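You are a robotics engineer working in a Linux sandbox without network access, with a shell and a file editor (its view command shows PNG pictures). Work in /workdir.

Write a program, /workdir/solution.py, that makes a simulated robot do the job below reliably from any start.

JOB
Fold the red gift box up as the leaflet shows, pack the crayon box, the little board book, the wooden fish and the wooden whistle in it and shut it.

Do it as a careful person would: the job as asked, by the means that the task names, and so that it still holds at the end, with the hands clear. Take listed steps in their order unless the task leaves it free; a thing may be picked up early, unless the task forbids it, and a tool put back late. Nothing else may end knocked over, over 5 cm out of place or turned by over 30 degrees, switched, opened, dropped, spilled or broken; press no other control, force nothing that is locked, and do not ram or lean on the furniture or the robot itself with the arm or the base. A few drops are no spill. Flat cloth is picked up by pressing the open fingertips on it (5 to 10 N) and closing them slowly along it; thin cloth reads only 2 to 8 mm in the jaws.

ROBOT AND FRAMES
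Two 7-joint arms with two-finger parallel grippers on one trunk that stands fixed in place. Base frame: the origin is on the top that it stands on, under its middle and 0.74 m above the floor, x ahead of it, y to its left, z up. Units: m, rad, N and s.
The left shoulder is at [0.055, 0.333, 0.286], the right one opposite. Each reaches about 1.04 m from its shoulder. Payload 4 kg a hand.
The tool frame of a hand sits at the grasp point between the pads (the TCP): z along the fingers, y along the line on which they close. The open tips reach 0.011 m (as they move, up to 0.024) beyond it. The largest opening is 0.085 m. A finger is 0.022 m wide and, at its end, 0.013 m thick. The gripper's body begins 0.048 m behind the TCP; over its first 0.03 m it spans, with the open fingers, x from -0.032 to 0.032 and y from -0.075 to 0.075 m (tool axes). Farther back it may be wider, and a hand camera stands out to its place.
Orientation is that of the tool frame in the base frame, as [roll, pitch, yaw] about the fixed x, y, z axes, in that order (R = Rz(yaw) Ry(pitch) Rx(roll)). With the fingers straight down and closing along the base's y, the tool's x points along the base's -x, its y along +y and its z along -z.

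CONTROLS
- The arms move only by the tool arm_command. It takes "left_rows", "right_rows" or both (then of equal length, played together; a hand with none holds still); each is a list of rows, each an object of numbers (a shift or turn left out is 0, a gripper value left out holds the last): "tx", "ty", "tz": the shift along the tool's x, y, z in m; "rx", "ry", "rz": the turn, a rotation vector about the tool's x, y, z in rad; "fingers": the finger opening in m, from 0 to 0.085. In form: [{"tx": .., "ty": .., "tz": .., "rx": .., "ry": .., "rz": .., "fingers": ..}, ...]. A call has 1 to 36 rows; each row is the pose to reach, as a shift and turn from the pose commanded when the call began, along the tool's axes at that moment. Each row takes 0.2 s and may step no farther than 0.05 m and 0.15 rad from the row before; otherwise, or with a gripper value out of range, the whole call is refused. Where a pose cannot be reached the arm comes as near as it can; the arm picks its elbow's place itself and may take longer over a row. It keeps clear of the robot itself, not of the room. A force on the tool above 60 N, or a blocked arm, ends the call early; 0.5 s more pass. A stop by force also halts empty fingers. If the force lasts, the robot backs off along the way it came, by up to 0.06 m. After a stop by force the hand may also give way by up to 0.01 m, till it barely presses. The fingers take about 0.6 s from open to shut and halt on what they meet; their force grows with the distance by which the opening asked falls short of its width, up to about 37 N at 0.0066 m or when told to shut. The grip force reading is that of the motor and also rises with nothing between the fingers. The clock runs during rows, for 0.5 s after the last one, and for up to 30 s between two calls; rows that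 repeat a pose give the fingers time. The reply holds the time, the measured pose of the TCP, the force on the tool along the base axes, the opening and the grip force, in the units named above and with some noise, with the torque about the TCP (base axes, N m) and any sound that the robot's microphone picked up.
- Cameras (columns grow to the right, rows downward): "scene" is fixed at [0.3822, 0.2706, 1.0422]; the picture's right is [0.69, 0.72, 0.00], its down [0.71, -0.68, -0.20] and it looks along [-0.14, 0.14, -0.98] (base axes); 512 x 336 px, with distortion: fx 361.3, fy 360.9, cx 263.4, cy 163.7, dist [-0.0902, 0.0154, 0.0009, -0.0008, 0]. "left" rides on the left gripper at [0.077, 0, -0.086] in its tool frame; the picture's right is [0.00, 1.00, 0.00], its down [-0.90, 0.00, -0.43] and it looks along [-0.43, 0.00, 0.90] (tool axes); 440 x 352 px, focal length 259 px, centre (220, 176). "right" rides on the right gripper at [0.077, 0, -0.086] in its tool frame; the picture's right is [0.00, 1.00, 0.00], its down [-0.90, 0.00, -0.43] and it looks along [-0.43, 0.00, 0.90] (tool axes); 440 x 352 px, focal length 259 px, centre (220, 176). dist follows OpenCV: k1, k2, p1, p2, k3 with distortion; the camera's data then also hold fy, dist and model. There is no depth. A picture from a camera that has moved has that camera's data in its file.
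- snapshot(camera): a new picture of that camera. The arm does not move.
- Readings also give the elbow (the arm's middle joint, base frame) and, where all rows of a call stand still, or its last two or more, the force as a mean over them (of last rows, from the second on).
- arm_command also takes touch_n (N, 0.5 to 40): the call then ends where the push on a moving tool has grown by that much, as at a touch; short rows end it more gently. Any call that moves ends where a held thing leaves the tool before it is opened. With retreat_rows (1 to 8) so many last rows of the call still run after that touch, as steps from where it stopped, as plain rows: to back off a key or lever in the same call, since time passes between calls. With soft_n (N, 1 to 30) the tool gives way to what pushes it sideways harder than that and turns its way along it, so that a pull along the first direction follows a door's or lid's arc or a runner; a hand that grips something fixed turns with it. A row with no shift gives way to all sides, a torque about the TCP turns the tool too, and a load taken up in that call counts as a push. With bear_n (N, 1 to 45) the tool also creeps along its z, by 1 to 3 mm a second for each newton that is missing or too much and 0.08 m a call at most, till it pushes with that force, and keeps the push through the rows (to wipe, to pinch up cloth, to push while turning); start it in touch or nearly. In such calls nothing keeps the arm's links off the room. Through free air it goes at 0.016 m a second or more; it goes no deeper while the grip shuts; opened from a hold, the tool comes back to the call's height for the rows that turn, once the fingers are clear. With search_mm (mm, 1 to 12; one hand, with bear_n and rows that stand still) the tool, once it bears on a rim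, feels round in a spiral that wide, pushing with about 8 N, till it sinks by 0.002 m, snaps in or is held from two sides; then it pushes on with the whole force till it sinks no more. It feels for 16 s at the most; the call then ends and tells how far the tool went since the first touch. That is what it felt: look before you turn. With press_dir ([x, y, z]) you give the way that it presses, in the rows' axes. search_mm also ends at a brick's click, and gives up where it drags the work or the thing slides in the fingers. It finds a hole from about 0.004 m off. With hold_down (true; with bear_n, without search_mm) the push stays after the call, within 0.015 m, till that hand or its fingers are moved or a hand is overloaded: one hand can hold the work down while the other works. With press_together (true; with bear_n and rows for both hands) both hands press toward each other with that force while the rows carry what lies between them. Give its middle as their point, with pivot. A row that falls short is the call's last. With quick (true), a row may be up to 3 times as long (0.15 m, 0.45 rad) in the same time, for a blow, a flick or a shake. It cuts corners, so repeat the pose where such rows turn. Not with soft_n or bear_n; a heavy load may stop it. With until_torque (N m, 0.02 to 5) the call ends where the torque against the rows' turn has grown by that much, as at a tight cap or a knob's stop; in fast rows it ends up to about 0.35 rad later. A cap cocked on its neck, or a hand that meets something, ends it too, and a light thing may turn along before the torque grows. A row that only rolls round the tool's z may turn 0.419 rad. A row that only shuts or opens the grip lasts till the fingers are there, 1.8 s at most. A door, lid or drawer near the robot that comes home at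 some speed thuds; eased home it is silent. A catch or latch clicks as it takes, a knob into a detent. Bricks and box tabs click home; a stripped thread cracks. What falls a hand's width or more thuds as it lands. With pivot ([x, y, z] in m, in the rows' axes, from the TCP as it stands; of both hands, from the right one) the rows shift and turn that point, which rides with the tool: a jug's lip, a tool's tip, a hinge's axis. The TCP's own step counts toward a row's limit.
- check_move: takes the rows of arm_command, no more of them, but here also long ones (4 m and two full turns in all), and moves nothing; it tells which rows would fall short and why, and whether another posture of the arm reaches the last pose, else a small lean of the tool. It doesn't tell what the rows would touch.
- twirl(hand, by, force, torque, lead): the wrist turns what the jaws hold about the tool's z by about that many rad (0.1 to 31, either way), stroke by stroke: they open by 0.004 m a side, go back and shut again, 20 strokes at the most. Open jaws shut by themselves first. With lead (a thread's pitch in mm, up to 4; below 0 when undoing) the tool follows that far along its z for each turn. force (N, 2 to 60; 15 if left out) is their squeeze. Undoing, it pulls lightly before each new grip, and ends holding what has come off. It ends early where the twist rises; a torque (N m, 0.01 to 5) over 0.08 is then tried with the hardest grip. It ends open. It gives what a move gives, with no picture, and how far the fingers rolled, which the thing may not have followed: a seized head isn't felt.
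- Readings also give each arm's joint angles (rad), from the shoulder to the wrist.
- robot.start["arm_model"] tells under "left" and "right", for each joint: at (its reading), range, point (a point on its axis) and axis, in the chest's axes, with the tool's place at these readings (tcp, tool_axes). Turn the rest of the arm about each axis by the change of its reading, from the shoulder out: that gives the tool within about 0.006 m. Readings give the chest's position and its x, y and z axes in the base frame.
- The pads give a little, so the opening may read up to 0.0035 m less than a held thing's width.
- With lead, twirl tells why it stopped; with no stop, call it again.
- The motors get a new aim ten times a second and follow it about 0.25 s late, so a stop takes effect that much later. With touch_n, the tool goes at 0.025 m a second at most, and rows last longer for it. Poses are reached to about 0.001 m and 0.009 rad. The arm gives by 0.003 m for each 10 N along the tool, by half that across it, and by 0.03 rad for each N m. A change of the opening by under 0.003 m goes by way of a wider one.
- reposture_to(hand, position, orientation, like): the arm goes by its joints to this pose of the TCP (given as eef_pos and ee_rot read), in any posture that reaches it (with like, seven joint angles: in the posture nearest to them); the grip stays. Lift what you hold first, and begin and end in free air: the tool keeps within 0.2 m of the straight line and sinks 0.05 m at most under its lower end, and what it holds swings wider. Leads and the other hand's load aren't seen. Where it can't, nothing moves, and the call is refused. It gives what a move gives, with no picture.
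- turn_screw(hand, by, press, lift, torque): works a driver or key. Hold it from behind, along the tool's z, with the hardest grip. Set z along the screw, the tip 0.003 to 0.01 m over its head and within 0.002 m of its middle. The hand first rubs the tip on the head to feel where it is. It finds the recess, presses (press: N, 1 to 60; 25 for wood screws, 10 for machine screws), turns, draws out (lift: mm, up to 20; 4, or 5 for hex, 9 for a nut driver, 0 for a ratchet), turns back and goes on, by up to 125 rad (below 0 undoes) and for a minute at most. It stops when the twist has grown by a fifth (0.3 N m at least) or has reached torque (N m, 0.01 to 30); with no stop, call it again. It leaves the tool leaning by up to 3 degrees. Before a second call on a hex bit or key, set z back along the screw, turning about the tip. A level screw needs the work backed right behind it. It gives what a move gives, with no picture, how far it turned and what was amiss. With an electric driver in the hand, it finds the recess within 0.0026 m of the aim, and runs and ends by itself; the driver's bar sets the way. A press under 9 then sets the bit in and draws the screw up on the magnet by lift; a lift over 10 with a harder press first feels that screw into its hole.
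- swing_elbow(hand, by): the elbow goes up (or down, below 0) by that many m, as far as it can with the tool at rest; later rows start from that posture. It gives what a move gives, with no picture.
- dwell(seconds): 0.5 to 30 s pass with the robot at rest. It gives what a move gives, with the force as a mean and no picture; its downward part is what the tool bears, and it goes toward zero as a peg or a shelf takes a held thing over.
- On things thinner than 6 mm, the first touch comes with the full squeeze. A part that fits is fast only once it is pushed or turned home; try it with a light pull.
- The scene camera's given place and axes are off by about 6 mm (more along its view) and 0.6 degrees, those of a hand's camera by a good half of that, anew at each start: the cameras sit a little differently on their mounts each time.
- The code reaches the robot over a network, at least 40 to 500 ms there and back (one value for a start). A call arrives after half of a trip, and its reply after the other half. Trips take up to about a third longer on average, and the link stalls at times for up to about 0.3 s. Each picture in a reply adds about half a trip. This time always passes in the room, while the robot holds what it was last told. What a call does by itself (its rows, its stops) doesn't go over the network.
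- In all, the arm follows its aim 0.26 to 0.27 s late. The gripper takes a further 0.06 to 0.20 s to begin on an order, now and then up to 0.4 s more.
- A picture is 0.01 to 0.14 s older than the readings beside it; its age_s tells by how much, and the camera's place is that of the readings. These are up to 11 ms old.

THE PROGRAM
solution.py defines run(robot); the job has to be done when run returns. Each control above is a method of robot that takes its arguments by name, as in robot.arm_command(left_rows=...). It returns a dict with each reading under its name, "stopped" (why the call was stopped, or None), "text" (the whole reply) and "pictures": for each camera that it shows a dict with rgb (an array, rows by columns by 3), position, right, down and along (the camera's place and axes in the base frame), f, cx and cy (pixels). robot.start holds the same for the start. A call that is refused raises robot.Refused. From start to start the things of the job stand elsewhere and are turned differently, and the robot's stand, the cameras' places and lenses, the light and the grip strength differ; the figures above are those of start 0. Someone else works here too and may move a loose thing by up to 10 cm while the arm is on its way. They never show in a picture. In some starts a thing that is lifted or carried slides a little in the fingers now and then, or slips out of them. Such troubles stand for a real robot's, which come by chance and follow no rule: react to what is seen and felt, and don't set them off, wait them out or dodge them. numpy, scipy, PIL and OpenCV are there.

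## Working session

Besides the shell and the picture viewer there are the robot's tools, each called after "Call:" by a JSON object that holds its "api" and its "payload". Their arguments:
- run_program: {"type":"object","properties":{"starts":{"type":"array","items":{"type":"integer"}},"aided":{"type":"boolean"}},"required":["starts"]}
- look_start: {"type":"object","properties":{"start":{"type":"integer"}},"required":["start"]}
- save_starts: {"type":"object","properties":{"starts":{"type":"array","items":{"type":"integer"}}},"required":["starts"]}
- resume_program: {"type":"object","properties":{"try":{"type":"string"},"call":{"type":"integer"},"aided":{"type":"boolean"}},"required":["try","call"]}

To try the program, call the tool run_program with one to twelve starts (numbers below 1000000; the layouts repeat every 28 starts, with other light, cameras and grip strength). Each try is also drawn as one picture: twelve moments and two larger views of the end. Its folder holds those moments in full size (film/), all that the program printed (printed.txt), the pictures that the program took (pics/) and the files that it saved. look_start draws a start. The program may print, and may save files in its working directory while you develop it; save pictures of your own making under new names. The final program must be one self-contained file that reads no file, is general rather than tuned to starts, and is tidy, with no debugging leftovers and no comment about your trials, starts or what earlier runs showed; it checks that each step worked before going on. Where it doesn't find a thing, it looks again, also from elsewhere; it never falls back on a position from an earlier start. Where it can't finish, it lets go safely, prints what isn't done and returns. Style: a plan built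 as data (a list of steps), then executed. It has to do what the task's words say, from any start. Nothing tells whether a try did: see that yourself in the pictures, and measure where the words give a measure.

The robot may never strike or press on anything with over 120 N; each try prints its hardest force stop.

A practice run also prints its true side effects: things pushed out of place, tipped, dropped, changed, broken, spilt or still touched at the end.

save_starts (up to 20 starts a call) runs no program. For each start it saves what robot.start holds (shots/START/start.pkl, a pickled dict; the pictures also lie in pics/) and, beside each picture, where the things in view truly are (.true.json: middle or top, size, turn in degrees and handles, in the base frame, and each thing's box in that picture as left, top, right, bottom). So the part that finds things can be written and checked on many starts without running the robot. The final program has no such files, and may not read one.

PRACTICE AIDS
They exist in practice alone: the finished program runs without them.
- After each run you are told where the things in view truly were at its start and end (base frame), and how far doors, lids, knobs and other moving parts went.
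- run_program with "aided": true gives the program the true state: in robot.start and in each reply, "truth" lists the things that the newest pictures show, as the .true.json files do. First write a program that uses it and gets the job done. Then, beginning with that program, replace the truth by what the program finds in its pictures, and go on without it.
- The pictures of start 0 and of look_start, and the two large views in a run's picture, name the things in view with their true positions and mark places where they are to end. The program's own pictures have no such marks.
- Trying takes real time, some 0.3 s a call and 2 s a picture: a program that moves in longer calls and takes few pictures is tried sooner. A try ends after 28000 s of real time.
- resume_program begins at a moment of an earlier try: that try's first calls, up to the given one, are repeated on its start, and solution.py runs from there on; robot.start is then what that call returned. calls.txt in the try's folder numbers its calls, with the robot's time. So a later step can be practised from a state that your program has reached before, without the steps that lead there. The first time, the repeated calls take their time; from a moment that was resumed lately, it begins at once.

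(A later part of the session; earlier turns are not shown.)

View /workdir/v/a.png

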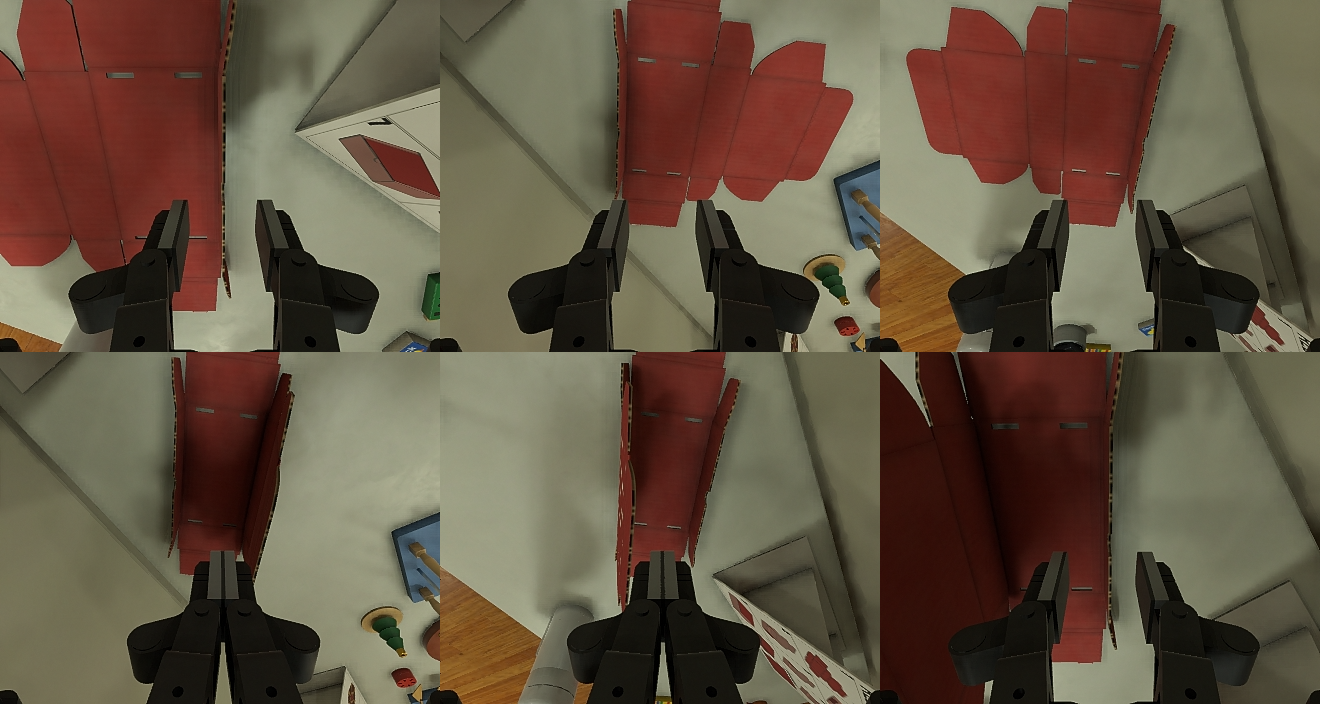

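```bash
cd /workdir && cmp solution.py solution_085.py && echo same && wc -l parts/*.py && cat parts/9a_job.py
```

```text
same
   178 parts/1_geometry.py
    97 parts/2_card.py
    89 parts/3_arm.py
   188 parts/4_body.py
   193 parts/5_sight.py
    86 parts/6_room.py
   315 parts/7_strokes.py
   271 parts/8_planner.py
   614 parts/9a_job.py
    51 parts/9b_plan.py
  2082 total
# ------------------------------------------------------------------------------------------------ the job
BOX_VIEWS = [view(0.04, lean, 0.39) for lean in (20, 8)]
TABLE_VIEWS = [view(0, lean, 0.43) for lean in (-12, 5)]
WELL_FITTED, TOY_GLIMPSED, TOY_SEEN, TOY_CLEAR = 0.75, 0.25, 0.35, 0.48
BROKEN = 20  # a crease that rests at more than this needs no twist


def partly(before, after, part):
    """The angles of some creases part of the way from what they were."""
    return {name: before.get(name, 0) * (1 - part) + angle * part for name, angle in after.items()}


class Eyes:
    """What is known of the table and the things on it, and the looking that keeps it up to date."""

    def __init__(self, body):
        self.body = body
        self.room = Room(np.array([0.01 * X] + [arm.shoulder * (1, 1, 0) for arm in body.arm.values()]))
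        self.planner = Planner(body.arm, self.room)
        self.lens = {hand: np.zeros(len(LENS_DOUBT)) for hand in HANDS}
        self.cast = {hand: table_tint(body.last["pictures"][hand]["rgb"]) for hand in HANDS}
        self.place, self.angles = None, {}
        self.toys, self.packed, self.last_seen = {}, {}, Place(0.3, 0, 0)
        self.overview, self.ours, self.found = [], [], set()

    def note(self):
        self.room.put(self.place.point(card_points(self.angles)), [toy_points(*toy) for toy in self.toys.items()])

    def rest(self, hand, avoid):
        """Take a hand up and away from some balls of the other arm, if there is a way."""
        for _, pose in self.planner.rests(hand, self.body.aim[hand], avoid):
            with suppress(Blocked):
                return self.body.travel(hand, pose, self.room)

    def make_room(self, hand, way):
        """Take the other hand out of the way of these poses, as far as it can go."""
        idle, arm = other(hand), self.body.arm[hand]
        balls = arm.along(*arrays(way + [self.body.aim[hand]]))[1]
        if gap(balls[:-1], self.body.balls(idle)).min() < 0.05:
            self.rest(idle, balls)

    def photograph(self, hand):
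        posts = [post + z * Z for post in self.room.posts for z in np.arange(0.02, 0.4, 0.04)]
        fingers = np.concatenate([finger_ends(self.body.pose(hand), back) for back in (0.004, 0.014, 0.024)])
        balls = np.r_[posts, fingers, self.body.balls(other(hand)), self.body.balls(hand)[OUTER:]]
        radii = np.r_[np.full(len(posts), 0.046), np.full(len(fingers), 0.007), RADII, RADII[OUTER:]]
        return Picture(self.body.picture(hand), self.lens[hand], self.cast[hand], balls, radii)

    def photograph_at(self, target, poses, hands=HANDS, dislike=np.zeros_like):
        for hand, pose in self.planner.viewpoints(target, poses, hands, dislike):
            with suppress(Blocked):
                self.make_room(hand, [shifted(pose, ahead * pose.R @ SIGHT) for ahead in (0, 0.1, 0.2)])
                self.body.travel(hand, opened(pose, self.body.aim[hand].opening), self.room)
                return self.photograph(hand)
        raise Blocked("no hand can look there")

    def look_round(self):
        """Lift the hands where they are and turn their cameras all round."""
        for hand in HANDS:
            p, R, _ = self.body.aim[hand]
            self.body.move(hand, [Pose(vec(p[0], p[1], max(p[2], 0.34)), R, OPEN)])
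            self.body.raise_elbow(hand)
        for hand in HANDS:
            start = self.body.aim[hand]
            roll = np.degrees(self.body.arm[hand].chart(start)[2])
            for goal in np.linspace(130, -130, 5) * (1 if roll > 0 else -1):
                with suppress(Blocked):
                    self.body.move(hand, [start._replace(R=turn(Z, goal - roll) @ start.R)])
                self.overview.append(self.photograph(hand))

    def sweep(self, near):
        """Pictures of one part of the table after another, the nearest to a point first."""
        spots = grid((-0.1, -0.9), (0.6, 0.91), 0.3).reshape(-1, 3)
        for spot in [near] + sorted(spots[self.room.inside(spots) > -0.05], key=lambda spot: norm(spot - near)):
            with suppress(Blocked):
                yield self.photograph_at(spot, TABLE_VIEWS)

    def spot_card(self, pictures):
        """Seek the card about the largest patch of red that the pictures agree on."""
        red, views = share(pictures, self.room.points, [picture.card for picture in pictures])
        patches, _ = ndimage.label((red > 0.5) & (self.room.inside(self.room.points) > -0.15))
        sizes = np.bincount(patches.ravel(), minlength=2)[1:]
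        if sizes.max() < 100:
            return None
        middle = self.room.points[patches == 1 + sizes.argmax()].mean(0)
        place, _, quality = fit_card(pictures, search_card(pictures, middle, 0.12, self.angles), self.angles, {})
        return place if quality > 0.4 else None

    def seek_card(self, near):
        pictures = []
        for picture in self.sweep(near):
            pictures.append(picture)
            place = self.spot_card(pictures)
            if place:
                return place
        raise Failed("the box was not found")

    def in_box(self, points):
        return (np.abs(self.place.local(points)[..., :2]) < (0.09, 0.055)).all(-1)

    def spot_toy(self, pictures, name, near, radius):
        """Seek a toy on the table within some distance of a point, roughly and then closely. Gives its place and how well it shows."""
        masks = [picture.gay(self.room) for picture in pictures], [picture.coloured(TOYS[name].hues) for picture in pictures]
        card = cKDTree(self.place.point(card_points(self.angles, rims=False)))
        for cell, turn_step in ((0.004, 15), (0.001, 3)):
            points = grid(near - radius - 0.05, near + radius + 0.05, cell)
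            handicap = (self.room.inside(points) < 0.012) + 0.2 * norm(points - near) + (norm(points - near) > radius)
            handicap += self.in_box(points) | (card.query(points, distance_upper_bound=0.02)[0] < 0.014)
            if name in self.found:
                handicap += 0.1 * (self.room.from_others(points) < 0.005)
            place, score = search_toy(pictures, *masks, name, points, handicap, turn_step)
            near, radius = place.p, 0.012
        return place, score

    def map_others(self):
        """Map what else is on the table. The toys found so far are not taken for such things, nor these for them."""
        self.found.update(self.toys)
        self.ours += [toy_points(*toy) for toy in self.toys.items()]
        self.room.find_others(self.overview, np.concatenate(self.ours))
        self.note()

    def survey(self):
        """Find the table, the card, the toys and what else is there, and learn how the cameras sit."""
        self.look_round()
        self.room.outline_table(self.overview)
        self.place = self.spot_card(self.overview) or self.seek_card(0.3 * X)
        self.place = fit_card(self.overview, self.place, {}, {}, list(self.lens.values()))[0]
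        self.ours = [self.place.point(card_points({}))]
        toys = {name: self.spot_toy(self.overview, name, self.place.p, 0.75) for name in TOYS}
        self.toys = {name: place for name, (place, score) in toys.items() if score > TOY_SEEN}
        self.map_others()
        near = []
        for hand in HANDS * 2:
            sides = [np.degrees(np.arctan2(*-picture.axes[1::-1, 1])) for picture in near[-2:-1]]
            with suppress(Blocked):
                near.append(self.photograph_at(self.place.p, BOX_VIEWS + TABLE_VIEWS, [hand], lambda a: sum(cos(a - side) for side in sides)))
        self.overview += near
        self.place, _, quality = fit_card(self.overview, self.place, {}, {}, list(self.lens.values()))
        if quality < WELL_FITTED:
            raise Failed("the card does not look as expected")
        self.map_others()

    def explore(self):
        """Look at those parts of the table near the box that no picture has shown."""
        spots = self.room.unseen[norm(self.room.unseen - self.place.p) < 0.6]
        while len(spots):
            spot = spots[np.argmin(norm(spots - self.place.p))]
            spots = spots[norm(spots - spot) > 0.2]
            with suppress(Blocked):
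                self.overview.append(self.photograph_at(spot, TABLE_VIEWS))
        self.ours.append(self.place.point(card_points(self.angles)))
        self.map_others()

    def box_pictures(self, side):
        """Two pictures of the box, from a side (an angle in its frame) and from the opposite one, if the arms allow."""
        yaw = self.place.numbers[2] + side
        first = self.photograph_at(self.place.p, BOX_VIEWS, HANDS, lambda a: 0.6 * sin(a - yaw) ** 2)
        side = np.degrees(np.arctan2(*(first.position - self.place.p)[1::-1]))
        return [first, self.photograph_at(self.place.p, BOX_VIEWS, HANDS, lambda a: 0.3 * sin(a - yaw) ** 2 + 1.5 * (1 + cos(a - side)))]

    def look(self, guesses=({},), side=0):
        """Find the box anew. Gives the angles measured under that guess at its creases which suits the pictures best."""
        for attempt in range(3):
            pictures, fits = self.box_pictures(side), []
            for guess in guesses:
                angles = {**self.angles, **guess}
                doubts = {name: 15 if name in guess else 5 if name in angles else 1 for name in CREASES}
                fit = fit_card(pictures, self.place, angles, doubts)
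                if max([fit[2]] + [found[3] for found in fits]) < WELL_FITTED:
                    refit = fit_card(pictures, search_card(pictures, self.place.p, 0.14, angles), angles, doubts)
                    fit = max(fit, refit, key=lambda found: found[2])
                fits.append((mismatch(pictures, *fit[:2]), *fit))
            _, place, angles, quality = min(fits, key=lambda found: found[0])
            rivals = [{**angles, **{name: found[2][name] for name in guess}} for found, guess in zip(fits, guesses)]
            angles = min(rivals, key=lambda rival: mismatch(pictures, place, rival) + 150 * (rival is not rivals[0]))
            moved, self.place = norm(place.p - self.place.p), place if quality > 0.4 else self.seek_card(self.place.p)
            self.note()
            if quality > WELL_FITTED and moved < 0.06:
                return angles
        raise Failed("the box does not look as expected")

    def check_box(self, hand):
        """A picture from where a hand is has to agree with the box's place."""
        place, _, quality = fit_card([self.photograph(hand)], self.place, self.angles, dict.fromkeys(self.angles, 5), (), 0.002)
        if quality < 0.5 or norm(place.p - self.place.p) > 0.008 or abs(wrap(place.numbers[2] - self.place.numbers[2])) > 2.5:
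            raise Failed("the box is not where it was")

    def obstacles(self, name, with_box=True):
        """The points of the toys on the table but one, and those of the box."""
        box = self.place.point(card_points(self.angles)) if with_box else [9 * Z]
        return cKDTree(np.concatenate([box, *(toy_points(*toy) for toy in self.toys.items() if toy[0] != name)]))

    def forget(self, name):
        self.last_seen = self.toys.pop(name, self.last_seen)
        self.note()

    def find_toy(self, name):
        """Look for a toy where it was last seen, then all over the table. What may be a glimpse of it gets a picture of its own."""
        self.forget(name)
        for picture in self.sweep(self.last_seen.p):
            place, score = self.spot_toy([picture], name, picture.position * (1, 1, 0), 0.4)
            if TOY_GLIMPSED < score <= TOY_CLEAR:
                with suppress(Blocked):
                    place, score = self.spot_toy([self.photograph_at(place.p, TABLE_VIEWS)], name, place.p, 0.06)
            if score > TOY_CLEAR:
                self.toys[name] = place
                return self.map_others()
        raise Failed(f"the {name} was not found")

    def toy_from(self, hand, name):
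        """Find a toy anew, from where a hand is if it can be seen from there. Gives whether it could."""
        place, score = self.spot_toy([self.photograph(hand)], name, self.toys[name].p, 0.03)
        if score <= TOY_CLEAR:
            self.find_toy(name)
            return False
        self.toys[name] = place
        self.note()
        return True

    def spot_packed(self, picture, name, stacked):
        """Seek a toy on top of the other packed ones, or beside them, where glare may pale it. Gives whether it is seen."""
        box, colour = self.place, picture.coloured(TOYS[name].hues)
        points = grid(box.p - 0.13, box.p + 0.13, 0.001, THICK + stacked * TOY_HEIGHT)
        handicap = 1.0 * ~self.in_box(points)
        if stacked:
            mask = colour = morph(morph(colour, cv2.MORPH_OPEN, 2), cv2.MORPH_CLOSE, 5)
        else:
            mask, colour = ~picture.red, colour | (picture.saturation < 0.3)
            taken = cKDTree(np.concatenate([[X], *(toy_points(*toy) for toy in self.packed.items() if toy[0] != name)])[:, :2])
            handicap += taken.query(box.local(points)[..., :2], distance_upper_bound=0.02)[0] < TOYS[name].width / 2 - 0.003
        place, score = search_toy([picture], [mask], [colour], name, points, handicap, 3)
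        if score > TOY_CLEAR:
            self.packed[name] = Place(*box.local(place.p)[:2], place.numbers[2] - box.numbers[2])
        return score > TOY_CLEAR

    def toy_in_box(self, name):
        """Whether a toy is seen in the box. If so, the places of all the packed toys are renewed."""
        self.look()
        yaw = self.place.numbers[2]
        for side in (-90, -20, -160):
            picture = self.photograph_at(self.place.p, TABLE_VIEWS, HANDS, lambda a: 0.3 * (1 - cos(a - yaw - side)))
            if self.spot_packed(picture, name, False) or self.spot_packed(picture, name, True):
                for packed in self.packed.keys() - {name}:
                    self.spot_packed(picture, packed, False)
                return True
        return False


class Job:
    """The steps of the job. Each looks whether it has worked, and raises Failed if not."""

    def __init__(self, robot):
        self.body = Body(robot)
        self.eyes = Eyes(self.body)
        self.room, self.planner = self.eyes.room, self.eyes.planner
        self.holder, self.unfolded, self.jammed = None, {}, False
        self.shunned, self.balked = [], []

    def survey(self, step, again):
        self.eyes.survey()

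    def approach(self, hand, way, carrying=False):
        self.eyes.make_room(hand, way)
        self.body.travel(hand, way[0], self.room, carrying)

    def nip(self, hand):
        if not 0.001 < self.body.grip(hand, 0.0) < 0.007:
            raise Failed("the card is not between the fingers")

    def lower(self, hand, pose):
< truncated lines 284-313 >
..., hold)
        try:
            self.body.move(hand, way, 0.02, carrying=True)
        finally:
            self.eyes.place = places[int(np.argmin([self.body.miss(hand, pose) for pose in way]))]
            self.eyes.note()
        self.leave_hold(hand, hold)

    def drag(self, hand, hold, places):
        """Press on the flat card and draw it toward some places. It follows by two thirds of the fingers' travel."""
        by = 1.5 * (places[:4][-1].p - self.eyes.place.p)
        way = [shifted(pose, -by / 6) for pose in self.eyes.place.way(hold.way)]
        self.approach(hand, way + [shifted(way[1], by)])
        self.body.drag(hand, way[1], by, 10)
        self.eyes.place = places[:4][-1]

    def set_aside(self, name, track):
        """Put a toy down elsewhere on the table, away from the points of a track."""
        def choose():
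            return self.planner.setting_aside(name, eyes.toys[name], self.takings(name, True), eyes.obstacles(name), track)

        eyes = self.eyes
        try:
            self.carry(name, choose, self.put_on_table)
        finally:
            self.let_go()
            eyes.find_toy(name)

    def clear_way(self, states, rate):
        """Plan as if no toys lay on the table, and set aside those that the box would meet. Gives the step's cost then."""
        eyes = self.eyes
        self.room.put(eyes.place.point(card_points(eyes.angles)), [])
        cost, legs = self.planner.destination(eyes.place, eyes.angles, states, rate)
        eyes.note()
        if legs is None:
            eyes.explore()
            raise Failed("no place for the box suits the arms")
        places = [eyes.place] + [place for leg in legs for place in leg[2]]
        track = cKDTree(np.concatenate([place.point(card_points(eyes.angles)) for place in places]))
        in_the_way = [name for name, toy in eyes.toys.items() if track.query(toy_points(name, toy))[0].min() < 0.04]
        while in_the_way:
            name = min(in_the_way, key=lambda toy: self.awkwardness(toy, True))
            in_the_way.remove(name)
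            self.set_aside(name, track)
        return cost

    def bring_box(self, states, rate):
        """Bring the box to where a step suits the arms. Gives the way of doing the step there."""
        hoped = 0.0
        for attempt in range(10):
            here = self.eyes.place.numbers[None]
            cost, choices = rate(here)
            if cost[0] + self.planner.lying(here, states)[0] < hoped + 0.2:
                return choices[0]
            hoped, legs = self.planner.destination(self.eyes.place, self.eyes.angles, states, rate)
            if legs == []:
                return choices[0]
            if legs is None:
                hoped = self.clear_way(states, rate)
            elif legs[0][1].verb == "press":
                self.drag(*legs[0])
            else:
                for leg in legs:
                    self.slide(*leg)
            self.eyes.look()
        raise Failed("the box could not be brought to a place that suits the arms")

    def dip(self, hand, way):
        """Reach down past the table's edge and go on along a way."""
        touch = self.body.feel(hand, way[0])
        if touch:
            self.room.widen(finger_ends(touch).mean(0))
            raise Failed("the fingers met something at the table's edge")
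        self.body.move(hand, way[1:], 0.01)

    def make(self, move, folding):
        """One move of a stroke."""
        body, hand, place = self.body, folding.worker, self.eyes.place
        way = place.way(move.way)
        if move.verb == "go":
            body.move(hand, way, move.amount)
        if move.verb == "stay":
            body.wait(move.amount)
        if move.verb == "nip":
            self.nip(hand)
        if move.verb == "lower":
            self.lower(hand, way[0])
        if move.verb == "dip":
            self.dip(hand, way)
        if move.verb == "prise":
            beyond = body.push(hand, *way[:2], move.amount)
            body.move(hand, [shifted(pose, beyond) for pose in way[2:]], 0.02)
        if move.verb == "seat":
            self.jammed = norm(body.force(hand)) > move.amount
        if move.verb == "click":
            for pose in way:
                if not body.clicked:
                    body.move(hand, [pose], move.amount)
        if move.verb == "check":
            self.eyes.check_box(hand)
        if move.verb == "drag":
            body.drag(hand, way[0], way[1].p - way[0].p, move.amount)
        if move.verb == "hold":
            self.take_hold(other(hand), folding.hold)

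    def perform(self, folding, resting):
        worker, holder, place = folding.worker, other(folding.worker), self.eyes.place
        held_late = includes(folding.strokes[0], HOLD)
        if not held_late:
            self.eyes.make_room(holder, place.way(folding.hold.way))
            self.take_hold(holder, folding.hold)
        for stroke in folding.strokes:
            way = place.way(poses_of(stroke))
            if held_late:
                self.eyes.make_room(worker, way)
            self.body.travel(worker, way[0], self.room)
            for move in stroke:
                self.make(move, folding)
        self.eyes.angles.update(resting)
        self.eyes.note()
        self.eyes.make_room(holder, place.way(folding.hold.way))
        self.leave_hold(holder, folding.hold)

    def folded_right(self, step, before, after):
        """Look whether the creases of a fold rest where they should."""
        guesses = [partly(before, after, part) for part in (1, 0.5, 0)]
        guesses += [{**after, name: before.get(name, 0)} for name in step.furthest if len(step.furthest) > 1]
        angles = self.eyes.look(guesses, step.seen_from)
        done = all(abs(angles[name] - angle) < step.tolerance for name, angle in step.resting.items())
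        self.eyes.angles.update(after if done else {name: angles[name] for name in after})
        self.eyes.note()
        return done and not self.jammed and (self.body.clicked or not step.clicks)

    def fold(self, step, again):
        def rate(places):
            costs, choices = self.planner.folding(places, step.methods)
            return costs + sum(2.0 * alike(places, place) for place in self.shunned), choices

        if not again:
            self.unfolded, self.shunned, self.body.clicked = dict(self.eyes.angles), [], False
        before, after = self.unfolded, {**step.resting, **step.besides}
        if again and self.folded_right(step, before, after):
            return
        states = [{**before, **partly(before, step.furthest, part)} for part in (0, 0.1, 0.3, 0.6, 1)]
        folding = self.bring_box(states, rate)
        if all(self.eyes.angles.get(name, 0) > BROKEN for name in step.furthest):
            folding = folding._replace(strokes=[stroke for stroke in folding.strokes if not includes(stroke, NIP)])
        try:
            self.perform(folding, after)
        except Failed:
            self.shunned.append(self.eyes.place.numbers)
            raise
        if not self.folded_right(step, before, after):
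            raise Failed("the card did not " + ("lock" if step.clicks else "stay folded"))

    def takings(self, name, box_stays, grudge=2.0):
        """The costs of taking up a toy, with a grudge against a hand for each time that it found no way with it."""
        costs = self.planner.taking(self.eyes.toys[name].numbers[None], name, self.eyes.obstacles(name, box_stays))
        return {(hand, grasp): cost + grudge * self.balked.count((hand, name)) for (hand, grasp), cost in costs.items()}

    def awkwardness(self, name, box_stays=False):
        return min(cost[0] for cost in self.takings(name, box_stays, 0).values())

    def free_toy(self, name):
        """Set aside the toys that hem one in. While no hand takes it up well, draw it away by its top, as long as it follows."""
        for neighbour, place in list(self.eyes.toys.items()):
            if 0 < norm(place.p - self.eyes.toys[name].p) < 0.1 and self.awkwardness(name) > NEVER > self.awkwardness(neighbour, True):
                self.set_aside(neighbour, cKDTree(toy_points(name, self.eyes.toys[name])))
        for attempt in range(8):
            toy, awkward = self.eyes.toys[name], self.awkwardness(name)
            if awkward < 0.5:
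                break
            cost, hand, way, by = self.planner.drawing(toy, name, self.eyes.obstacles(name))
            if awkward < min(NEVER, cost / 2) or cost > NEVER / 2:
                break
            self.approach(hand, way + [shifted(way[1], by)])
            self.body.drag(hand, way[1], by, 5)
            self.eyes.toys[name] = Place(*toy.numbers + by / 2)
            self.eyes.find_toy(name)
            if awkward < NEVER and norm(self.eyes.toys[name].p - toy.p) < norm(by) / 4:
                break
        if self.awkwardness(name) > NEVER:
            raise Failed(f"the {name} lies out of the hands' reach")

    def aim_at_toy(self, name, choose):
        """Bring a hand over a toy, till its picture agrees with the aim. choose gives the best way of carrying it, and its cost."""
        hand = None
        for attempt in range(5):
            cost, choice = choose()
            if cost > NEVER:
                break
            way = self.eyes.toys[name].way(grasp_way(choice.grasp))
            if hand == choice.hand and self.body.miss(hand, way[0]) < 0.025:
                return choice
            self.approach(choice.hand, way)
            hand = choice.hand if self.eyes.toy_from(choice.hand, name) else None
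        raise Failed(f"the {name} is not where it can be taken up")

    def holds(self, hand, name):
        return -0.008 < self.body.opening(hand) - TOYS[name].width < 0.005

    def put_down(self, hand, name, way, early=1.0):
        """Feel down a way with a toy and let go, unless the toy meets something too early. Gives whether it was let go."""
        above, pose = (opened(pose, 0.0) for pose in way)
        self.body.move(hand, [above], carrying=True)
        if not self.holds(hand, name):
            raise Failed(f"the {name} slipped out of the fingers")
        touch = self.body.feel(hand, pose)
        if touch and touch.p[2] > pose.p[2] + early and self.holds(hand, name):
            self.body.move(hand, [above], carrying=True)
            return False
        self.body.grip(hand, TOYS[name].width + 0.006)
        self.body.move(hand, [opened(above, TOYS[name].width + 0.006)], 0.015)
        return True

    def put_on_table(self, hand, name, way):
        self.approach(hand, [opened(pose, 0.0) for pose in way], carrying=True)
        self.put_down(hand, name, [way[0], raised(way[1], -0.002)])

    def put_in_box(self, hand, name, way):
        box = self.eyes.place
        self.approach(hand, box.way([opened(pose, 0.0) for pose in way]), carrying=True)
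        self.eyes.check_box(hand)
        for shift in slot_shifts(name, self.eyes.packed):
            if self.put_down(hand, name, box.way([shifted(way[0], shift * (1, 1, 0) + 0.01 * Z), shifted(way[1], shift)]), 0.0035):
                return
        raise Failed(f"the {name} met something on its way into the box")

    def carry(self, name, choose, put):
        """Take a toy up and put it somewhere. If that fails while it is still held, put it back."""
        hand, grasp, way = self.aim_at_toy(name, choose)
        above, pose = self.eyes.toys[name].way(grasp_way(grasp))
        self.body.move(hand, [above, drawn_back(pose, 0.03)])
        self.lower(hand, pose)
        self.body.grip(hand, 0.0)
        if not self.holds(hand, name):
            raise Failed(f"the {name} is not between the fingers")
        self.eyes.forget(name)
        try:
            self.body.move(hand, [opened(above, 0.0)], 0.02, carrying=True)
            put(hand, name, way)
        except Failed as trouble:
            if isinstance(trouble, Blocked):
                self.balked.append((hand, name))
            if self.holds(hand, name):
                self.put_on_table(hand, name, [above, pose])
            raise
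        finally:
            self.eyes.last_seen = Place(*self.body.pose(hand).p[:2], 0)

    def pack(self, step, again):
        def rate(places):
            return self.planner.packing(places, self.eyes.angles, self.eyes.toys[name], self.takings(name, False))

        def choose():
            costs, choices = rate(self.eyes.place.numbers[None])
            return costs[0], choices[0]

        name = step.toy
        lost_at_box = again and name not in self.eyes.toys and norm(self.eyes.last_seen.p - self.eyes.place.p) < 0.22
        if lost_at_box and self.eyes.toy_in_box(name):
            return
        self.eyes.find_toy(name)
        self.free_toy(name)
        self.bring_box([self.eyes.angles], rate)
        self.carry(name, choose, self.put_in_box)
        if not self.eyes.toy_in_box(name):
            raise Failed(f"the {name} is not seen in the box")

    def draw_packed(self, name, by):
        """Draw a packed toy along by a shift in the box's frame, and look where it has come to lie."""
        eyes, method = self.eyes, drawing_in(self.eyes.packed[name], by)
        self.perform(self.bring_box([eyes.angles], lambda places: self.planner.folding(places, [method])), {})
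        eyes.packed[name] = Place(*eyes.packed[name].numbers + by)
        if not eyes.toy_in_box(name):
            raise Failed("it is not seen in the box")

    def tidy(self, step, again):
        """Draw each packed toy clear of the flaps, anew while it is still seen in their way. The flaps may shift what is left."""
        for name in list(TOYS) * 3:
            by = straying(name, self.eyes.packed[name])
            try:
                if by.any():
                    self.draw_packed(name, by)
            except Failed as trouble:
                print(f"Could not draw the {name} aside: {trouble}")
                self.let_go()
                self.eyes.look()

    def withdraw(self, hand):
        """Open the fingers a little and draw them back out of the work. Gives whether that could be done."""
        pose = self.body.pose(hand)
        try:
            if pose.p[2] < 0.24:
                self.body.grip(hand, min(pose.opening + 0.02, OPEN))
                self.body.move(hand, [drawn_back(self.body.aim[hand], 0.1)], 0.015)
        except Failed as trouble:
            print(f"Letting go: {trouble}")
            return False
        return True

    def let_go(self):
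        """Withdraw both hands, the holding one last unless it is in the other's way."""
        for hand in [hand for hand in sorted(HANDS, key=lambda hand: hand == self.holder) if not self.withdraw(hand)]:
            self.withdraw(hand)

    def stand_back(self):
        """Take the hands up and away from each other, for a fresh start."""
        for hand in HANDS:
            try:
                self.eyes.rest(hand, self.body.balls(other(hand)))
            except Failed as trouble:
                print(f"Standing back: {trouble}")
```

```bash
cd /workdir && cat parts/9b_plan.py && cat parts/7_strokes.py
```

```text
# ------------------------------------------------------------------------------------------------ the plan
Step = namedtuple("Step", "name action toy methods furthest resting besides tolerance seen_from clicks", defaults=[None] * 8)
SIDE_NAMES = {1: "right", -1: "left"}
ATTEMPTS = 6


def fold(name, methods, furthest, resting, besides=(), tolerance=20, seen_from=0, clicks=False):
    """A fold: the ways of doing it, how far its creases are bent, the angles at which they and others then rest."""
    return Step(name, Job.fold, None, methods, furthest, resting, dict(besides), tolerance, seen_from, clicks)


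def both(crease, angle):
    return {(crease, side): angle for side in SIDES}


PLAN = [
    Step("find the things", Job.survey),
    fold("raise the front wall", [front_wall(u) for u in (0.035, -0.035, 0.07, -0.07)], {"front": 150}, {"front": 86}, both("front ear", -10)),
    fold("raise the back wall", [back_wall(side) for side in SIDES], {"back": 150}, {"back": 84}, both("back ear", -16)),
    *[fold(f"fold the {SIDE_NAMES[side]} ears in", [ears(side)], {("front ear", side): 90, ("back ear", side): 90},
           {("front ear", side): 89, ("back ear", side): 89}, tolerance=30, seen_from=90) for side in SIDES],
    *[fold(f"roll the {SIDE_NAMES[side]} wall over its ears and lock it", [side_wall(side, side == SIDES[0])], {("outer", side): 90},
           {("outer", side): 90, ("top", side): 82, ("inner", side): 98}, {"front": 90, "back": 88}, clicks=True) for side in SIDES],
    *[Step(f"pack the {name}", Job.pack, name) for name in TOYS],
    Step("draw the toys out of the way of the lid's flaps", Job.tidy),
    *[fold(f"fold the lid's {SIDE_NAMES[side]} wing", [wing(side)], {("wing", side): 90}, {("wing", side): 93}) for side in SIDES],
    fold("fold the tuck flap", [tuck_flap(side) for side in SIDES], {"tuck": 110}, {"tuck": 68}),
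    fold("shut the lid", [lid()], {"lid": 90}, {"lid": 91, "tuck": 89}, tolerance=15),
]


def carry_out(job, step):
    for attempt in range(ATTEMPTS):
        try:
            step.action(job, step, attempt > 0)
            return True
        except Failed as trouble:
            print(f"Could not {step.name}: {trouble}")
            job.let_go()
            if attempt:
                job.stand_back()
    return False


def run(robot):
    job = Job(robot)
    for number, step in enumerate(PLAN):
        if not carry_out(job, step):
            print("Not done: " + "; ".join(step.name for step in PLAN[number:]))
            return
    print("The box is folded, packed and shut.")
# ------------------------------------------------------------------------------------------------ strokes
# A stroke is a list of moves of the working hand, in the box's frame. Creases spring back, so each is bent well past
# its place and held there. A way of doing a fold offers several holds for the other hand and several variants of
# each stroke; which of them suit the arms depends on where the box lies.
Move = namedtuple("Move", "verb way amount")
Method = namedtuple("Method", "holds strokes")
NIP = Move("nip", [], None)
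HOLD = Move("hold", [], None)
LID_HINGE, LID_LENGTH = vec(0, 0.062, 0.0605), 0.114


def go(way, step=0.045):
    return Move("go", way, step)


def stay(seconds):
    return Move("stay", [], seconds)


def poses_of(stroke):
    return [pose for move in stroke for pose in move.way]


def includes(stroke, move):
    return any(own is move for own in stroke)


def blend(x, xs, *tables):
    return [np.interp(x, xs, table) for table in tables]


def pinch_hold(u, camera, lean=0, down=0.0, height=0.034):
    """The front wall in the jaws. Unless told otherwise, the fingertips stay above the packed toys."""
    pose = opened(tips(vec(u, -0.059, height), tool(camera * X, np.sign(u) * X, lean)), 0.034)
    return Move("pinch", [drawn_back(pose, 0.11), pose], down)


def pinch_holds(side, spots, **more):
    return [pinch_hold(-side * u, camera, lean, **more) for camera in SIDES for u, lean in spots]


def press_hold(point, camera_side, toward, lean, newtons):
    """The open fingertips pressed on flat card."""
    pose = tips(point + (THICK + 0.011 * sin(lean)) * Z, tool(camera_side, toward, lean), 0.06)
    return Move("press", [raised(pose, 0.12), pose], newtons)


def stop_hold(point, out, opening, lean=40):
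    """The open fingertips set against a wall from outside, so that the box cannot slide that way."""
    pose = tips(point, tool(out, out, lean), opening, -1)
    return Move("stop", [shifted(pose, 0.06 * out + 0.02 * Z), pose], None)


def beside(crease, out, camera, far, high, lean=0.0):
    """The shut fingertips' inner edge so far out from a crease and so high."""
    return tips(crease + far * out + high * Z, tool(camera * out, out, lean), edge=-camera)


def behind(hinge, out, fold, radius, angle, R, half_width=0.00625):
    """The shut fingertips on the back of a panel that has turned by an angle from one direction toward another."""
    push = fold * cos(angle) - out * sin(angle)
    standoff = 0.0015 + abs(0.011 * R[:, 0] @ push) + abs(half_width * R[:, 1] @ push)
    return tips(hinge + radius * (out * cos(angle) + fold * sin(angle)) - standoff * push, R)


def liftings(crease, out, camera, length, preload):
    """Two ways to raise a flat flap to 60 degrees: from underneath where it overhangs the table, or by pressing on its edge."""
    def at(far, high, lean=30):
        return beside(crease, out, camera, far, high, lean)

    under, pressed, clear = length - 0.012, length - preload, length + 0.012
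    arc = [at((pressed - a * 4e-5) * cos(a), pressed * sin(a), np.interp(a, [0, 40, 70], [0, 8, 30])) for a in range(5, 61, 5)]
    return [[go([at(clear, 0.11), at(clear, 0.02)]), Move("dip", [at(clear, -0.026), at(under, -0.024)], None),
             go([at(under * cos(a), under * sin(a)) for a in range(0, 61, 10)], 0.02)],
            [go([at(clear, 0.09, 0), at(clear, 0.03, 0)]), Move("lower", [at(clear, 0.0015, 0)], None),
             Move("prise", [at(clear, -0.0005, 0), at(pressed, -0.0005, 0), *arc], 6.5)]]


def bent_over(crease, out, radius, angle, lean, camera=1):
    return beside(crease, out, camera, radius * cos(angle) + 0.0015 * sin(angle), radius * sin(angle) + 0.0015 * (1 - cos(angle)), lean)


def front_wall(u):
    """Lift the edge by pressing on it till it stays off the table, do so again from lower down, and push the wall far over."""
    crease = vec(u, -0.059, 0)

    def stroke(camera, lean):
        def way(*spots):
            return [beside(crease, -Y, camera, *spot) for spot in spots]

        def lift(*angles):
            return way((0.068, -0.001), *[(0.0475 * cos(a), 0.061 * sin(a) - 0.001) for a in angles])

        over = [bent_over(crease, -Y, 0.047, a, np.interp(a, [90, 150], [8, lean]), camera) for a in range(90, 151, 10)]
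        return [go(way((0.068, 0.09), (0.068, 0.03))), Move("lower", way((0.068, 0.0015)), None),
                go(lift(0, 5, 10, 20, 27) + way((0.064, 0.026), (0.068, 0.015)), 0.004),
                go(lift(0, 5, 10, 20, 35) + way((0.03, 0.038), (0.015, 0.043), (0.0015, 0.047, 8)), 0.004),
                go(over[1:]), stay(25), go(over[::-1] + way((0.02, 0.05), (0.02, 0.11)))]

    holds = [press_hold(vec(u, 0.035 + 0.035 * abs(cos(a)), 0), camera * heading(a), heading(a), lean, 38)
             for a in range(0, 181, 30) for camera in SIDES for lean in (0, 15, 30)]
    return Method(holds, [[stroke(1, 20), stroke(1, 32), stroke(-1, 32)]])


def back_wall(side):
    """Lift the lid by the edge of its tuck flap, slide down its back and push the wall far over."""
    crease, middle = vec(side * 0.05, 0.059, 0), vec(0, 0.059, 0)
    lift = [beside(crease, Y, 1, 0.2 * cos(a), 0.2 * sin(a), np.interp(a, [70, 120], [32, 10])) for a in range(70, 121, 10)]
    over = [bent_over(middle, Y, r, a, 10) for r, a in ((0.1, 116), (0.048, 116), (0.048, 126), (0.048, 140), (0.048, 154))]
    away = [beside(middle, Y, 1, far, high, 25) for far, high in ((0.03, 0.05), (0.08, 0.08), (0.1, 0.15))]
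    strokes = [[*lifting, go(lift + over), stay(30), go(over[:0:-1] + away)] for lifting in liftings(crease, Y, 1, 0.2263, 0.0035)]
    holds = [press_hold(vec(side * 0.185, 0, 0), camera * side * X, side * X, lean, 30) for camera, lean in ((1, 15), (-1, 28))]
    return Method(holds, [strokes])


def ears(side):
    """Push the back ear and the front ear of one side round toward each other."""
    def sideways(angle):
        return heading(angle) * vec(side, 1, 1)

    def back(a):
        camera, lean, toward = blend(a, [-25, 0, 30, 60, 90, 120, 155], [-25, -30, -40, -60, -80, -90, -90],
                                     [40, 35, 30, 24, 19, 19, 22], [-25, -35, -55, -80, -90, -90, -90])
        R = tool(sideways(camera), sideways(toward), lean)
        return behind(vec(side * 0.095, 0.059, 0.03), side * X, -Y, np.interp(a, [0, 60], [0.049, 0.04]), a, R)

    def front(a):
        return behind(vec(side * 0.095, -0.059, 0.042), side * X, Y, 0.036, a, tool(-Y), 0.014)

    def stroke(way):
        start, end = shifted(way[0], vec(side * 0.03, 0, 0.01)), shifted(way[7], vec(side * 0.03, 0, 0.02))
        return [go([raised(start, 0.05), start] + way), stay(10), go(way[:6:-1] + [end, raised(end, 0.04)])]

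    return Method(pinch_holds(side, [(0.06, 0), (0.06, 10)], height=0.024),
                  [[stroke([back(a) for a in np.linspace(-38, 155, 13)])], [stroke([front(a) for a in np.linspace(-35, 155, 13)])]])


def side_wall(side, first):
    """Lift the side flap, push its inner wall over the ears, roll it down in the jaws, and slide or press its tabs home.

    Till the first of these walls holds it, the back wall sags under the lid's weight, and is pushed upright beforehand.
    """
    crease, out = vec(side * 0.0982, 0, 0), side * X

    def jaws(*spans):
        return [tips(vec(side * (inner + outer) / 2, -0.015, z), tool(-Y), outer - inner) for inner, outer, z in spans]

    def stroke(camera, lifting):
        way = [beside(crease, out, camera, 0.102 * cos(a), 0.102 * sin(a), 30) for a in (70, 80)]
        way += [behind(vec(side * 0.095, 0, 0.06), out, Z, 0.042, a, tool(camera * out, out, np.interp(a, [90, 150], [22, 0])))
                for a in range(95, 171, 15)]
        return [*lifting, go(way, 0.02),
                go(jaws(*[(0.06, outer, 0.076) for outer in (0.06, 0.077, 0.094, 0.111, 0.128)], (0.06, 0.128, 0.056)), 0.008),
                go(jaws((0.06, 0.114, 0.055), (0.06, 0.1005, 0.054), (0.058, 0.1005, 0.046), (0.06, 0.1005, 0.034), (0.064, 0.1005, 0.022), (0.07, 0.1005, 0.014),
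                        (0.077, 0.1, 0.012), (0.084, 0.1, 0.012)), 0.004),
                go(jaws((0.0945, 0.0955, 0.012))), stay(3), go(jaws((0.0915, 0.0985, 0.012))),
                Move("click", jaws((0.0915, 0.0985, 0.002), (0.087, 0.103, 0.012), (0.0945, 0.0955, 0.016), (0.0945, 0.0955, 0.002)), 0.003),
                go(jaws((0.08, 0.11, 0.012))), go(jaws((0.08, 0.11, 0.085))),
                Move("click", jaws(*[(0.09, 0.09, z) for z in (0.085, 0.066, 0.06, 0.057, 0.054)]), 0.003), go(jaws((0.08, 0.11, 0.1)))]

    def righting(camera):
        way = [tips(vec(side * 0.125, v, z), tool(camera * out, out, 8)) for v, z in ((0.14, 0.24), (0.14, 0.135), (0.1, 0.135), (0.062, 0.135))]
        return [go(way[:3]), go(way[3:], 0.008), stay(1), go([way[2]], 0.004), go([shifted(way[2], 0.06 * out)])]

    rolls = [stroke(camera, lifting) for camera in SIDES for lifting in liftings(crease, out, camera, 0.1231, 0.0045)]
    return Method(pinch_holds(side, [(0.06, 0), (0.06, 10)], down=0.002, height=0.024), [[righting(camera) for camera in SIDES]] * first + [rolls])


def twisting(way, keep):
    """Nip a flap from above, turn it along a way and let go part of the way back."""
    start, end = opened(way[0], 0.04), opened(way[keep], 0.04)
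    return [go([drawn_back(start, 0.06), start]), NIP, go(way), go(way[:keep - 1:-1]), go([end]), go([drawn_back(end, 0.05)])]


def wing(side):
    """Break the wing's crease by a twist, then squeeze the wing flat on the lid with the jaws from the side."""
    def twist(pitch):
        hinge, turns = vec(side * 0.087, 0.06, 0.136), turn(Z, -side * np.linspace(0, 100, 11))
        return [tips(hinge + T @ vec(side * 0.031, 0, 0), T @ tool(side * X, side * X, pitch)) for T in turns]

    def jaws(*spots):
        R = tool(-side * X, side * X, 45)
        return [tips(vec(side * (0.087 + out), 0.062 + front + opening / 2, z), R, opening, 1) for out, front, z, opening in spots]

    inward = jaws((0.07, -0.018, 0.15, 0.045), (0.05, -0.018, 0.112, 0.045), (0.028, -0.024, 0.112, 0.045), (0.012, -0.033, 0.112, 0.045),
                  (-0.006, -0.034, 0.112, 0.045), (-0.018, -0.027, 0.112, 0.033), (-0.024, -0.016, 0.112, 0.019),
                  (-0.024, -0.009, 0.112, 0.0115))
    outward = jaws((-0.02, -0.062, 0.112, 0.075), (0.05, -0.062, 0.16, 0.075))
    squeezes = [[go(flip(inward), 0.008), stay(8), go(flip(outward))] for flip in (list, spun)]
    return Method(pinch_holds(side, [(0.025, 10), (0.025, 20), (0.04, 10)], down=0.0015),
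                  [[twisting(twist(15), 7), twisting(spun(twist(30)), 7)], squeezes])


def on_lid(u, lid, radius):
    """A point on the outer face of the lid when it has swung forward by an angle."""
    return vec(u, np.interp(lid, [0, 30], [0.063, 0.0585]), LID_HINGE[2]) + turn(X, lid) @ vec(0, 0.0015, radius)


def on_tuck(u, lid, tuck, depth):
    return on_lid(u, lid, LID_LENGTH) - turn(X, lid) @ vec(0, 0.0015, 0) + turn(X, lid + tuck) @ vec(0, 0.0015, depth)


def spanning(camera, rear, front, opening):
    """Open jaws with one fingertip at each point."""
    lean = np.degrees(np.arctan2(rear[2] - front[2], rear[1] - front[1]))
    return tips((rear + front) / 2, tool(camera * X, -Y, lean), opening)


def astride(u, camera, lid, tuck, depth, opening):
    """Open jaws over the ridge between the lid and its tuck flap: one fingertip on each."""
    front, foot, up = on_tuck(u, lid, tuck, depth), on_lid(u, lid, 0), turn(X, lid) @ Z
    radius = (front - foot) @ up
    radius -= np.sqrt(max(opening ** 2 - norm(front - foot - radius * up) ** 2, 0))
    return spanning(camera, foot + radius * up, front, opening)


def tuck_flap(side):
    """Break the tuck flap's crease by a twist, then press the flap down with the shut fingertips, following the lid as it gives."""
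    def twist(camera, lean):
        turns = [(turn(X, 2 - 13 * t), turn(X, 2 + 65 * t)) for t in np.linspace(0, 1, 9)]
        return [tips(LID_HINGE + side * 0.035 * X + LID_LENGTH * lid @ Z + 0.018 * tuck @ Z, tuck @ tool(camera * X, X, side * lean))
                for lid, tuck in turns]

    def bend(camera):
        way = [behind(LID_HINGE + side * 0.03 * X + LID_LENGTH * turn(X, lid) @ Z, Z, -Y, 0.035, lid + tuck, tool(camera * X))
               for lid, tuck in ((-12, 25), (-6, 30), (1, 42), (4, 52), (4, 62), (3, 75), (2, 90), (1, 105), (0, 121))]
        return [go([raised(way[0], 0.04)] + way, 0.008), stay(5), go([way[-2], raised(way[-2], 0.02), raised(way[-2], 0.07)], 0.01)]

    return Method(pinch_holds(side, [(0.06, 0), (0.06, 10)], down=0.0015),
                  [[twisting(twist(camera, lean), 5) for camera in SIDES for lean in (0, 25)], [bend(camera) for camera in SIDES]])


def lid():
    """Swing the lid down with its tuck flap kept bent, so that it enters the box, while the other hand backs the box."""
    def stroke(camera):
        take = [tips(on_tuck(0, -6, tuck, 0.034) + 0.018 * Y, tool(camera * X), 0.036) for tuck in (60, 80, 95)]
        take += [astride(0, camera, angle, 112, 0.0345, 0.036) for angle in (-4, 0, 12, 24)]
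        swing = [astride(0, camera, *spot) for spot in ((30, 112, 0.036, 0.042), (42, 113, 0.035, 0.05), (52, 114, 0.034, 0.05),
                                                        (60, 114, 0.033, 0.05), (66, 113, 0.032, 0.05), (72, 110, 0.03, 0.05))]
        shut = [spanning(camera, on_lid(0, angle, 0.064), on_lid(0, angle, 0.064) - opening * turn(X, dip) @ Y, opening)
                for angle, opening, dip in ((73, 0.062, 5), (74, 0.075, 0), (80, 0.075, 0), (85, 0.075, 0), (90, 0.075, 0), (93, 0.075, 0))]
        return [go([raised(take[0], 0.04)] + take, 0.008), HOLD, go(swing, 0.008), go(shut[:1], 0.008), go(shut[1:2], 0.008),
                go(shut[2:], 0.005), stay(10), Move("seat", [], 8), go([raised(shut[-1], 0.01)], 0.005), go([raised(shut[-1])])]

    return Method([stop_hold(vec(0, 0.061, 0.045), Y, 0.06)], [[stroke(camera) for camera in SIDES]])


Slot = namedtuple("Slot", "u v yaws lean")
SLOTS = {"crayon box": Slot(-0.052, 0.006, [-90], 15), "board book": Slot(0.005, 0.02, [-90], 15),
         "wooden fish": Slot(0.057, 0.022, [-90], 15), "wooden whistle": Slot(0.027, -0.03, [0, 180], 0)}
TOY_BOUNDS = vec(-0.0755, -0.0425), vec(0.0755, 0.0555)  # within these the toys leave room for the fingers and the flaps
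WINGS_AT, TUCK_AT = 0.0815, -0.051  # the u and the v beyond which the flaps come down
Grasp = namedtuple("Grasp", "name turn")


def grasps(name):
    square = np.ptp(TOYS[name].outline[:, 0]) < TOYS[name].width + 0.005
    return [Grasp(name, angle) for angle in range(0, 360, 90 if square else 180)]


def grasp_way(grasp):
    """From above to the grip on a toy, in the toy's frame."""
    width, R = TOYS[grasp.name].width, turn(Z, grasp.turn) @ tool(X, X, SLOTS[grasp.name].lean)
    pose = opened(tips(0.01 * Z, R, width), min(width + 0.024, OPEN))
    return [drawn_back(pose, 0.1), pose]


def slot_ways(grasp):
    """The ways from above the box to where a toy is let go: there the opening fingers just clear the packed toys."""
    slot, outline, ways = SLOTS[grasp.name], TOYS[grasp.name].outline, []
    for yaw in slot.yaws:
        middle = turn(Z, yaw - grasp.turn) @ (outline.min(0) + outline.max(0)) / 2
        pose = Place(slot.u - middle[0], slot.v - middle[1], yaw - grasp.turn).pose(grasp_way(grasp)[1])
        ways.append([raised(pose, 0.094), raised(pose, THICK + 0.008 + 0.011 * sin(slot.lean))])
    return ways


def slot_shifts(name, packed):
    """Where a toy may go, as shifts from its slot: on the floor if the packed toys leave it room, and on top of them."""
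    slot = SLOTS[name]
    middle, half = vec(slot.u, slot.v), np.abs(turn(Z, slot.yaws[0]) @ np.ptp(TOYS[name].outline, axis=0))[:2] / 2
    shifts = grid((-0.012, -0.012), (0.0125, 0.0125), 0.001).reshape(-1, 3)
    spots = middle + shifts[:, :2]
    taken = np.concatenate([[X], *(toy_points(*toy) for toy in packed.items())])[:, :2]
    room = norm(np.maximum(np.abs(taken - spots[:, None]) - half, 0)).min(1)
    room[((spots - half < TOY_BOUNDS[0]) | (spots + half > TOY_BOUNDS[1])).any(1)] = -1
    best = np.argmax(np.minimum(room, 0.005) - 0.15 * norm(shifts))
    on_top = vec(-0.036 - slot.u, np.clip(slot.v, -0.012, 0.016) - slot.v, TOY_HEIGHT - 0.007)
    return [shifts[best]] * int(room[best] > 0.001) + [on_top] * bool(packed)


def straying(name, place):
    """The shift that brings a packed toy within bounds, if it lies where a flap of the lid would come down on it."""
    corners = place.point(TOYS[name].outline)[:, :2]
    low, high = corners.min(0), corners.max(0)
    back = np.maximum(TOY_BOUNDS[0] - low, 0) - np.maximum(high - TOY_BOUNDS[1], 0)
    return back[0] * X if max(-low[0], high[0]) > WINGS_AT else back[1] * Y * (low[1] < TUCK_AT)


def drawing_in(place, by):
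    """Press on a packed toy and draw it across or back, while the other hand backs the box. The toy lags behind the fingers."""
    spot = np.clip(place.p, (-0.052, -0.032, 0), (0.052, 0.022, 0)) + (THICK + TOY_HEIGHT) * Z
    pose = tips(spot, tool(-Y, -Y, np.interp(spot[1], [-0.03, 0], [0, 15])))
    wall = vec(np.sign(by[0]) * 0.101, -0.02, 0.04) if by[0] else vec(0, 0.061, 0.045)
    stroke = [Move("check", [raised(pose, 0.094)], None), HOLD, Move("drag", [pose, shifted(pose, 1.4 * by)], 5)]
    return Method([stop_hold(wall, unit(by), 0.05, lean) for lean in (30, 40, 50)], [[stroke]])


def on_toy(name, toward, camera, lean, outward):
    """From above to the shut fingertips on a toy's top: in its middle, or out toward the side that the wrist leans to."""
    spot = outward * np.maximum(TOYS[name].outline.max(0) - 0.012, 0) * toward
    pose = tips(spot + TOY_HEIGHT * Z, tool(camera * toward, toward, lean), edge=camera)
    return [drawn_back(pose, 0.08), pose]
```

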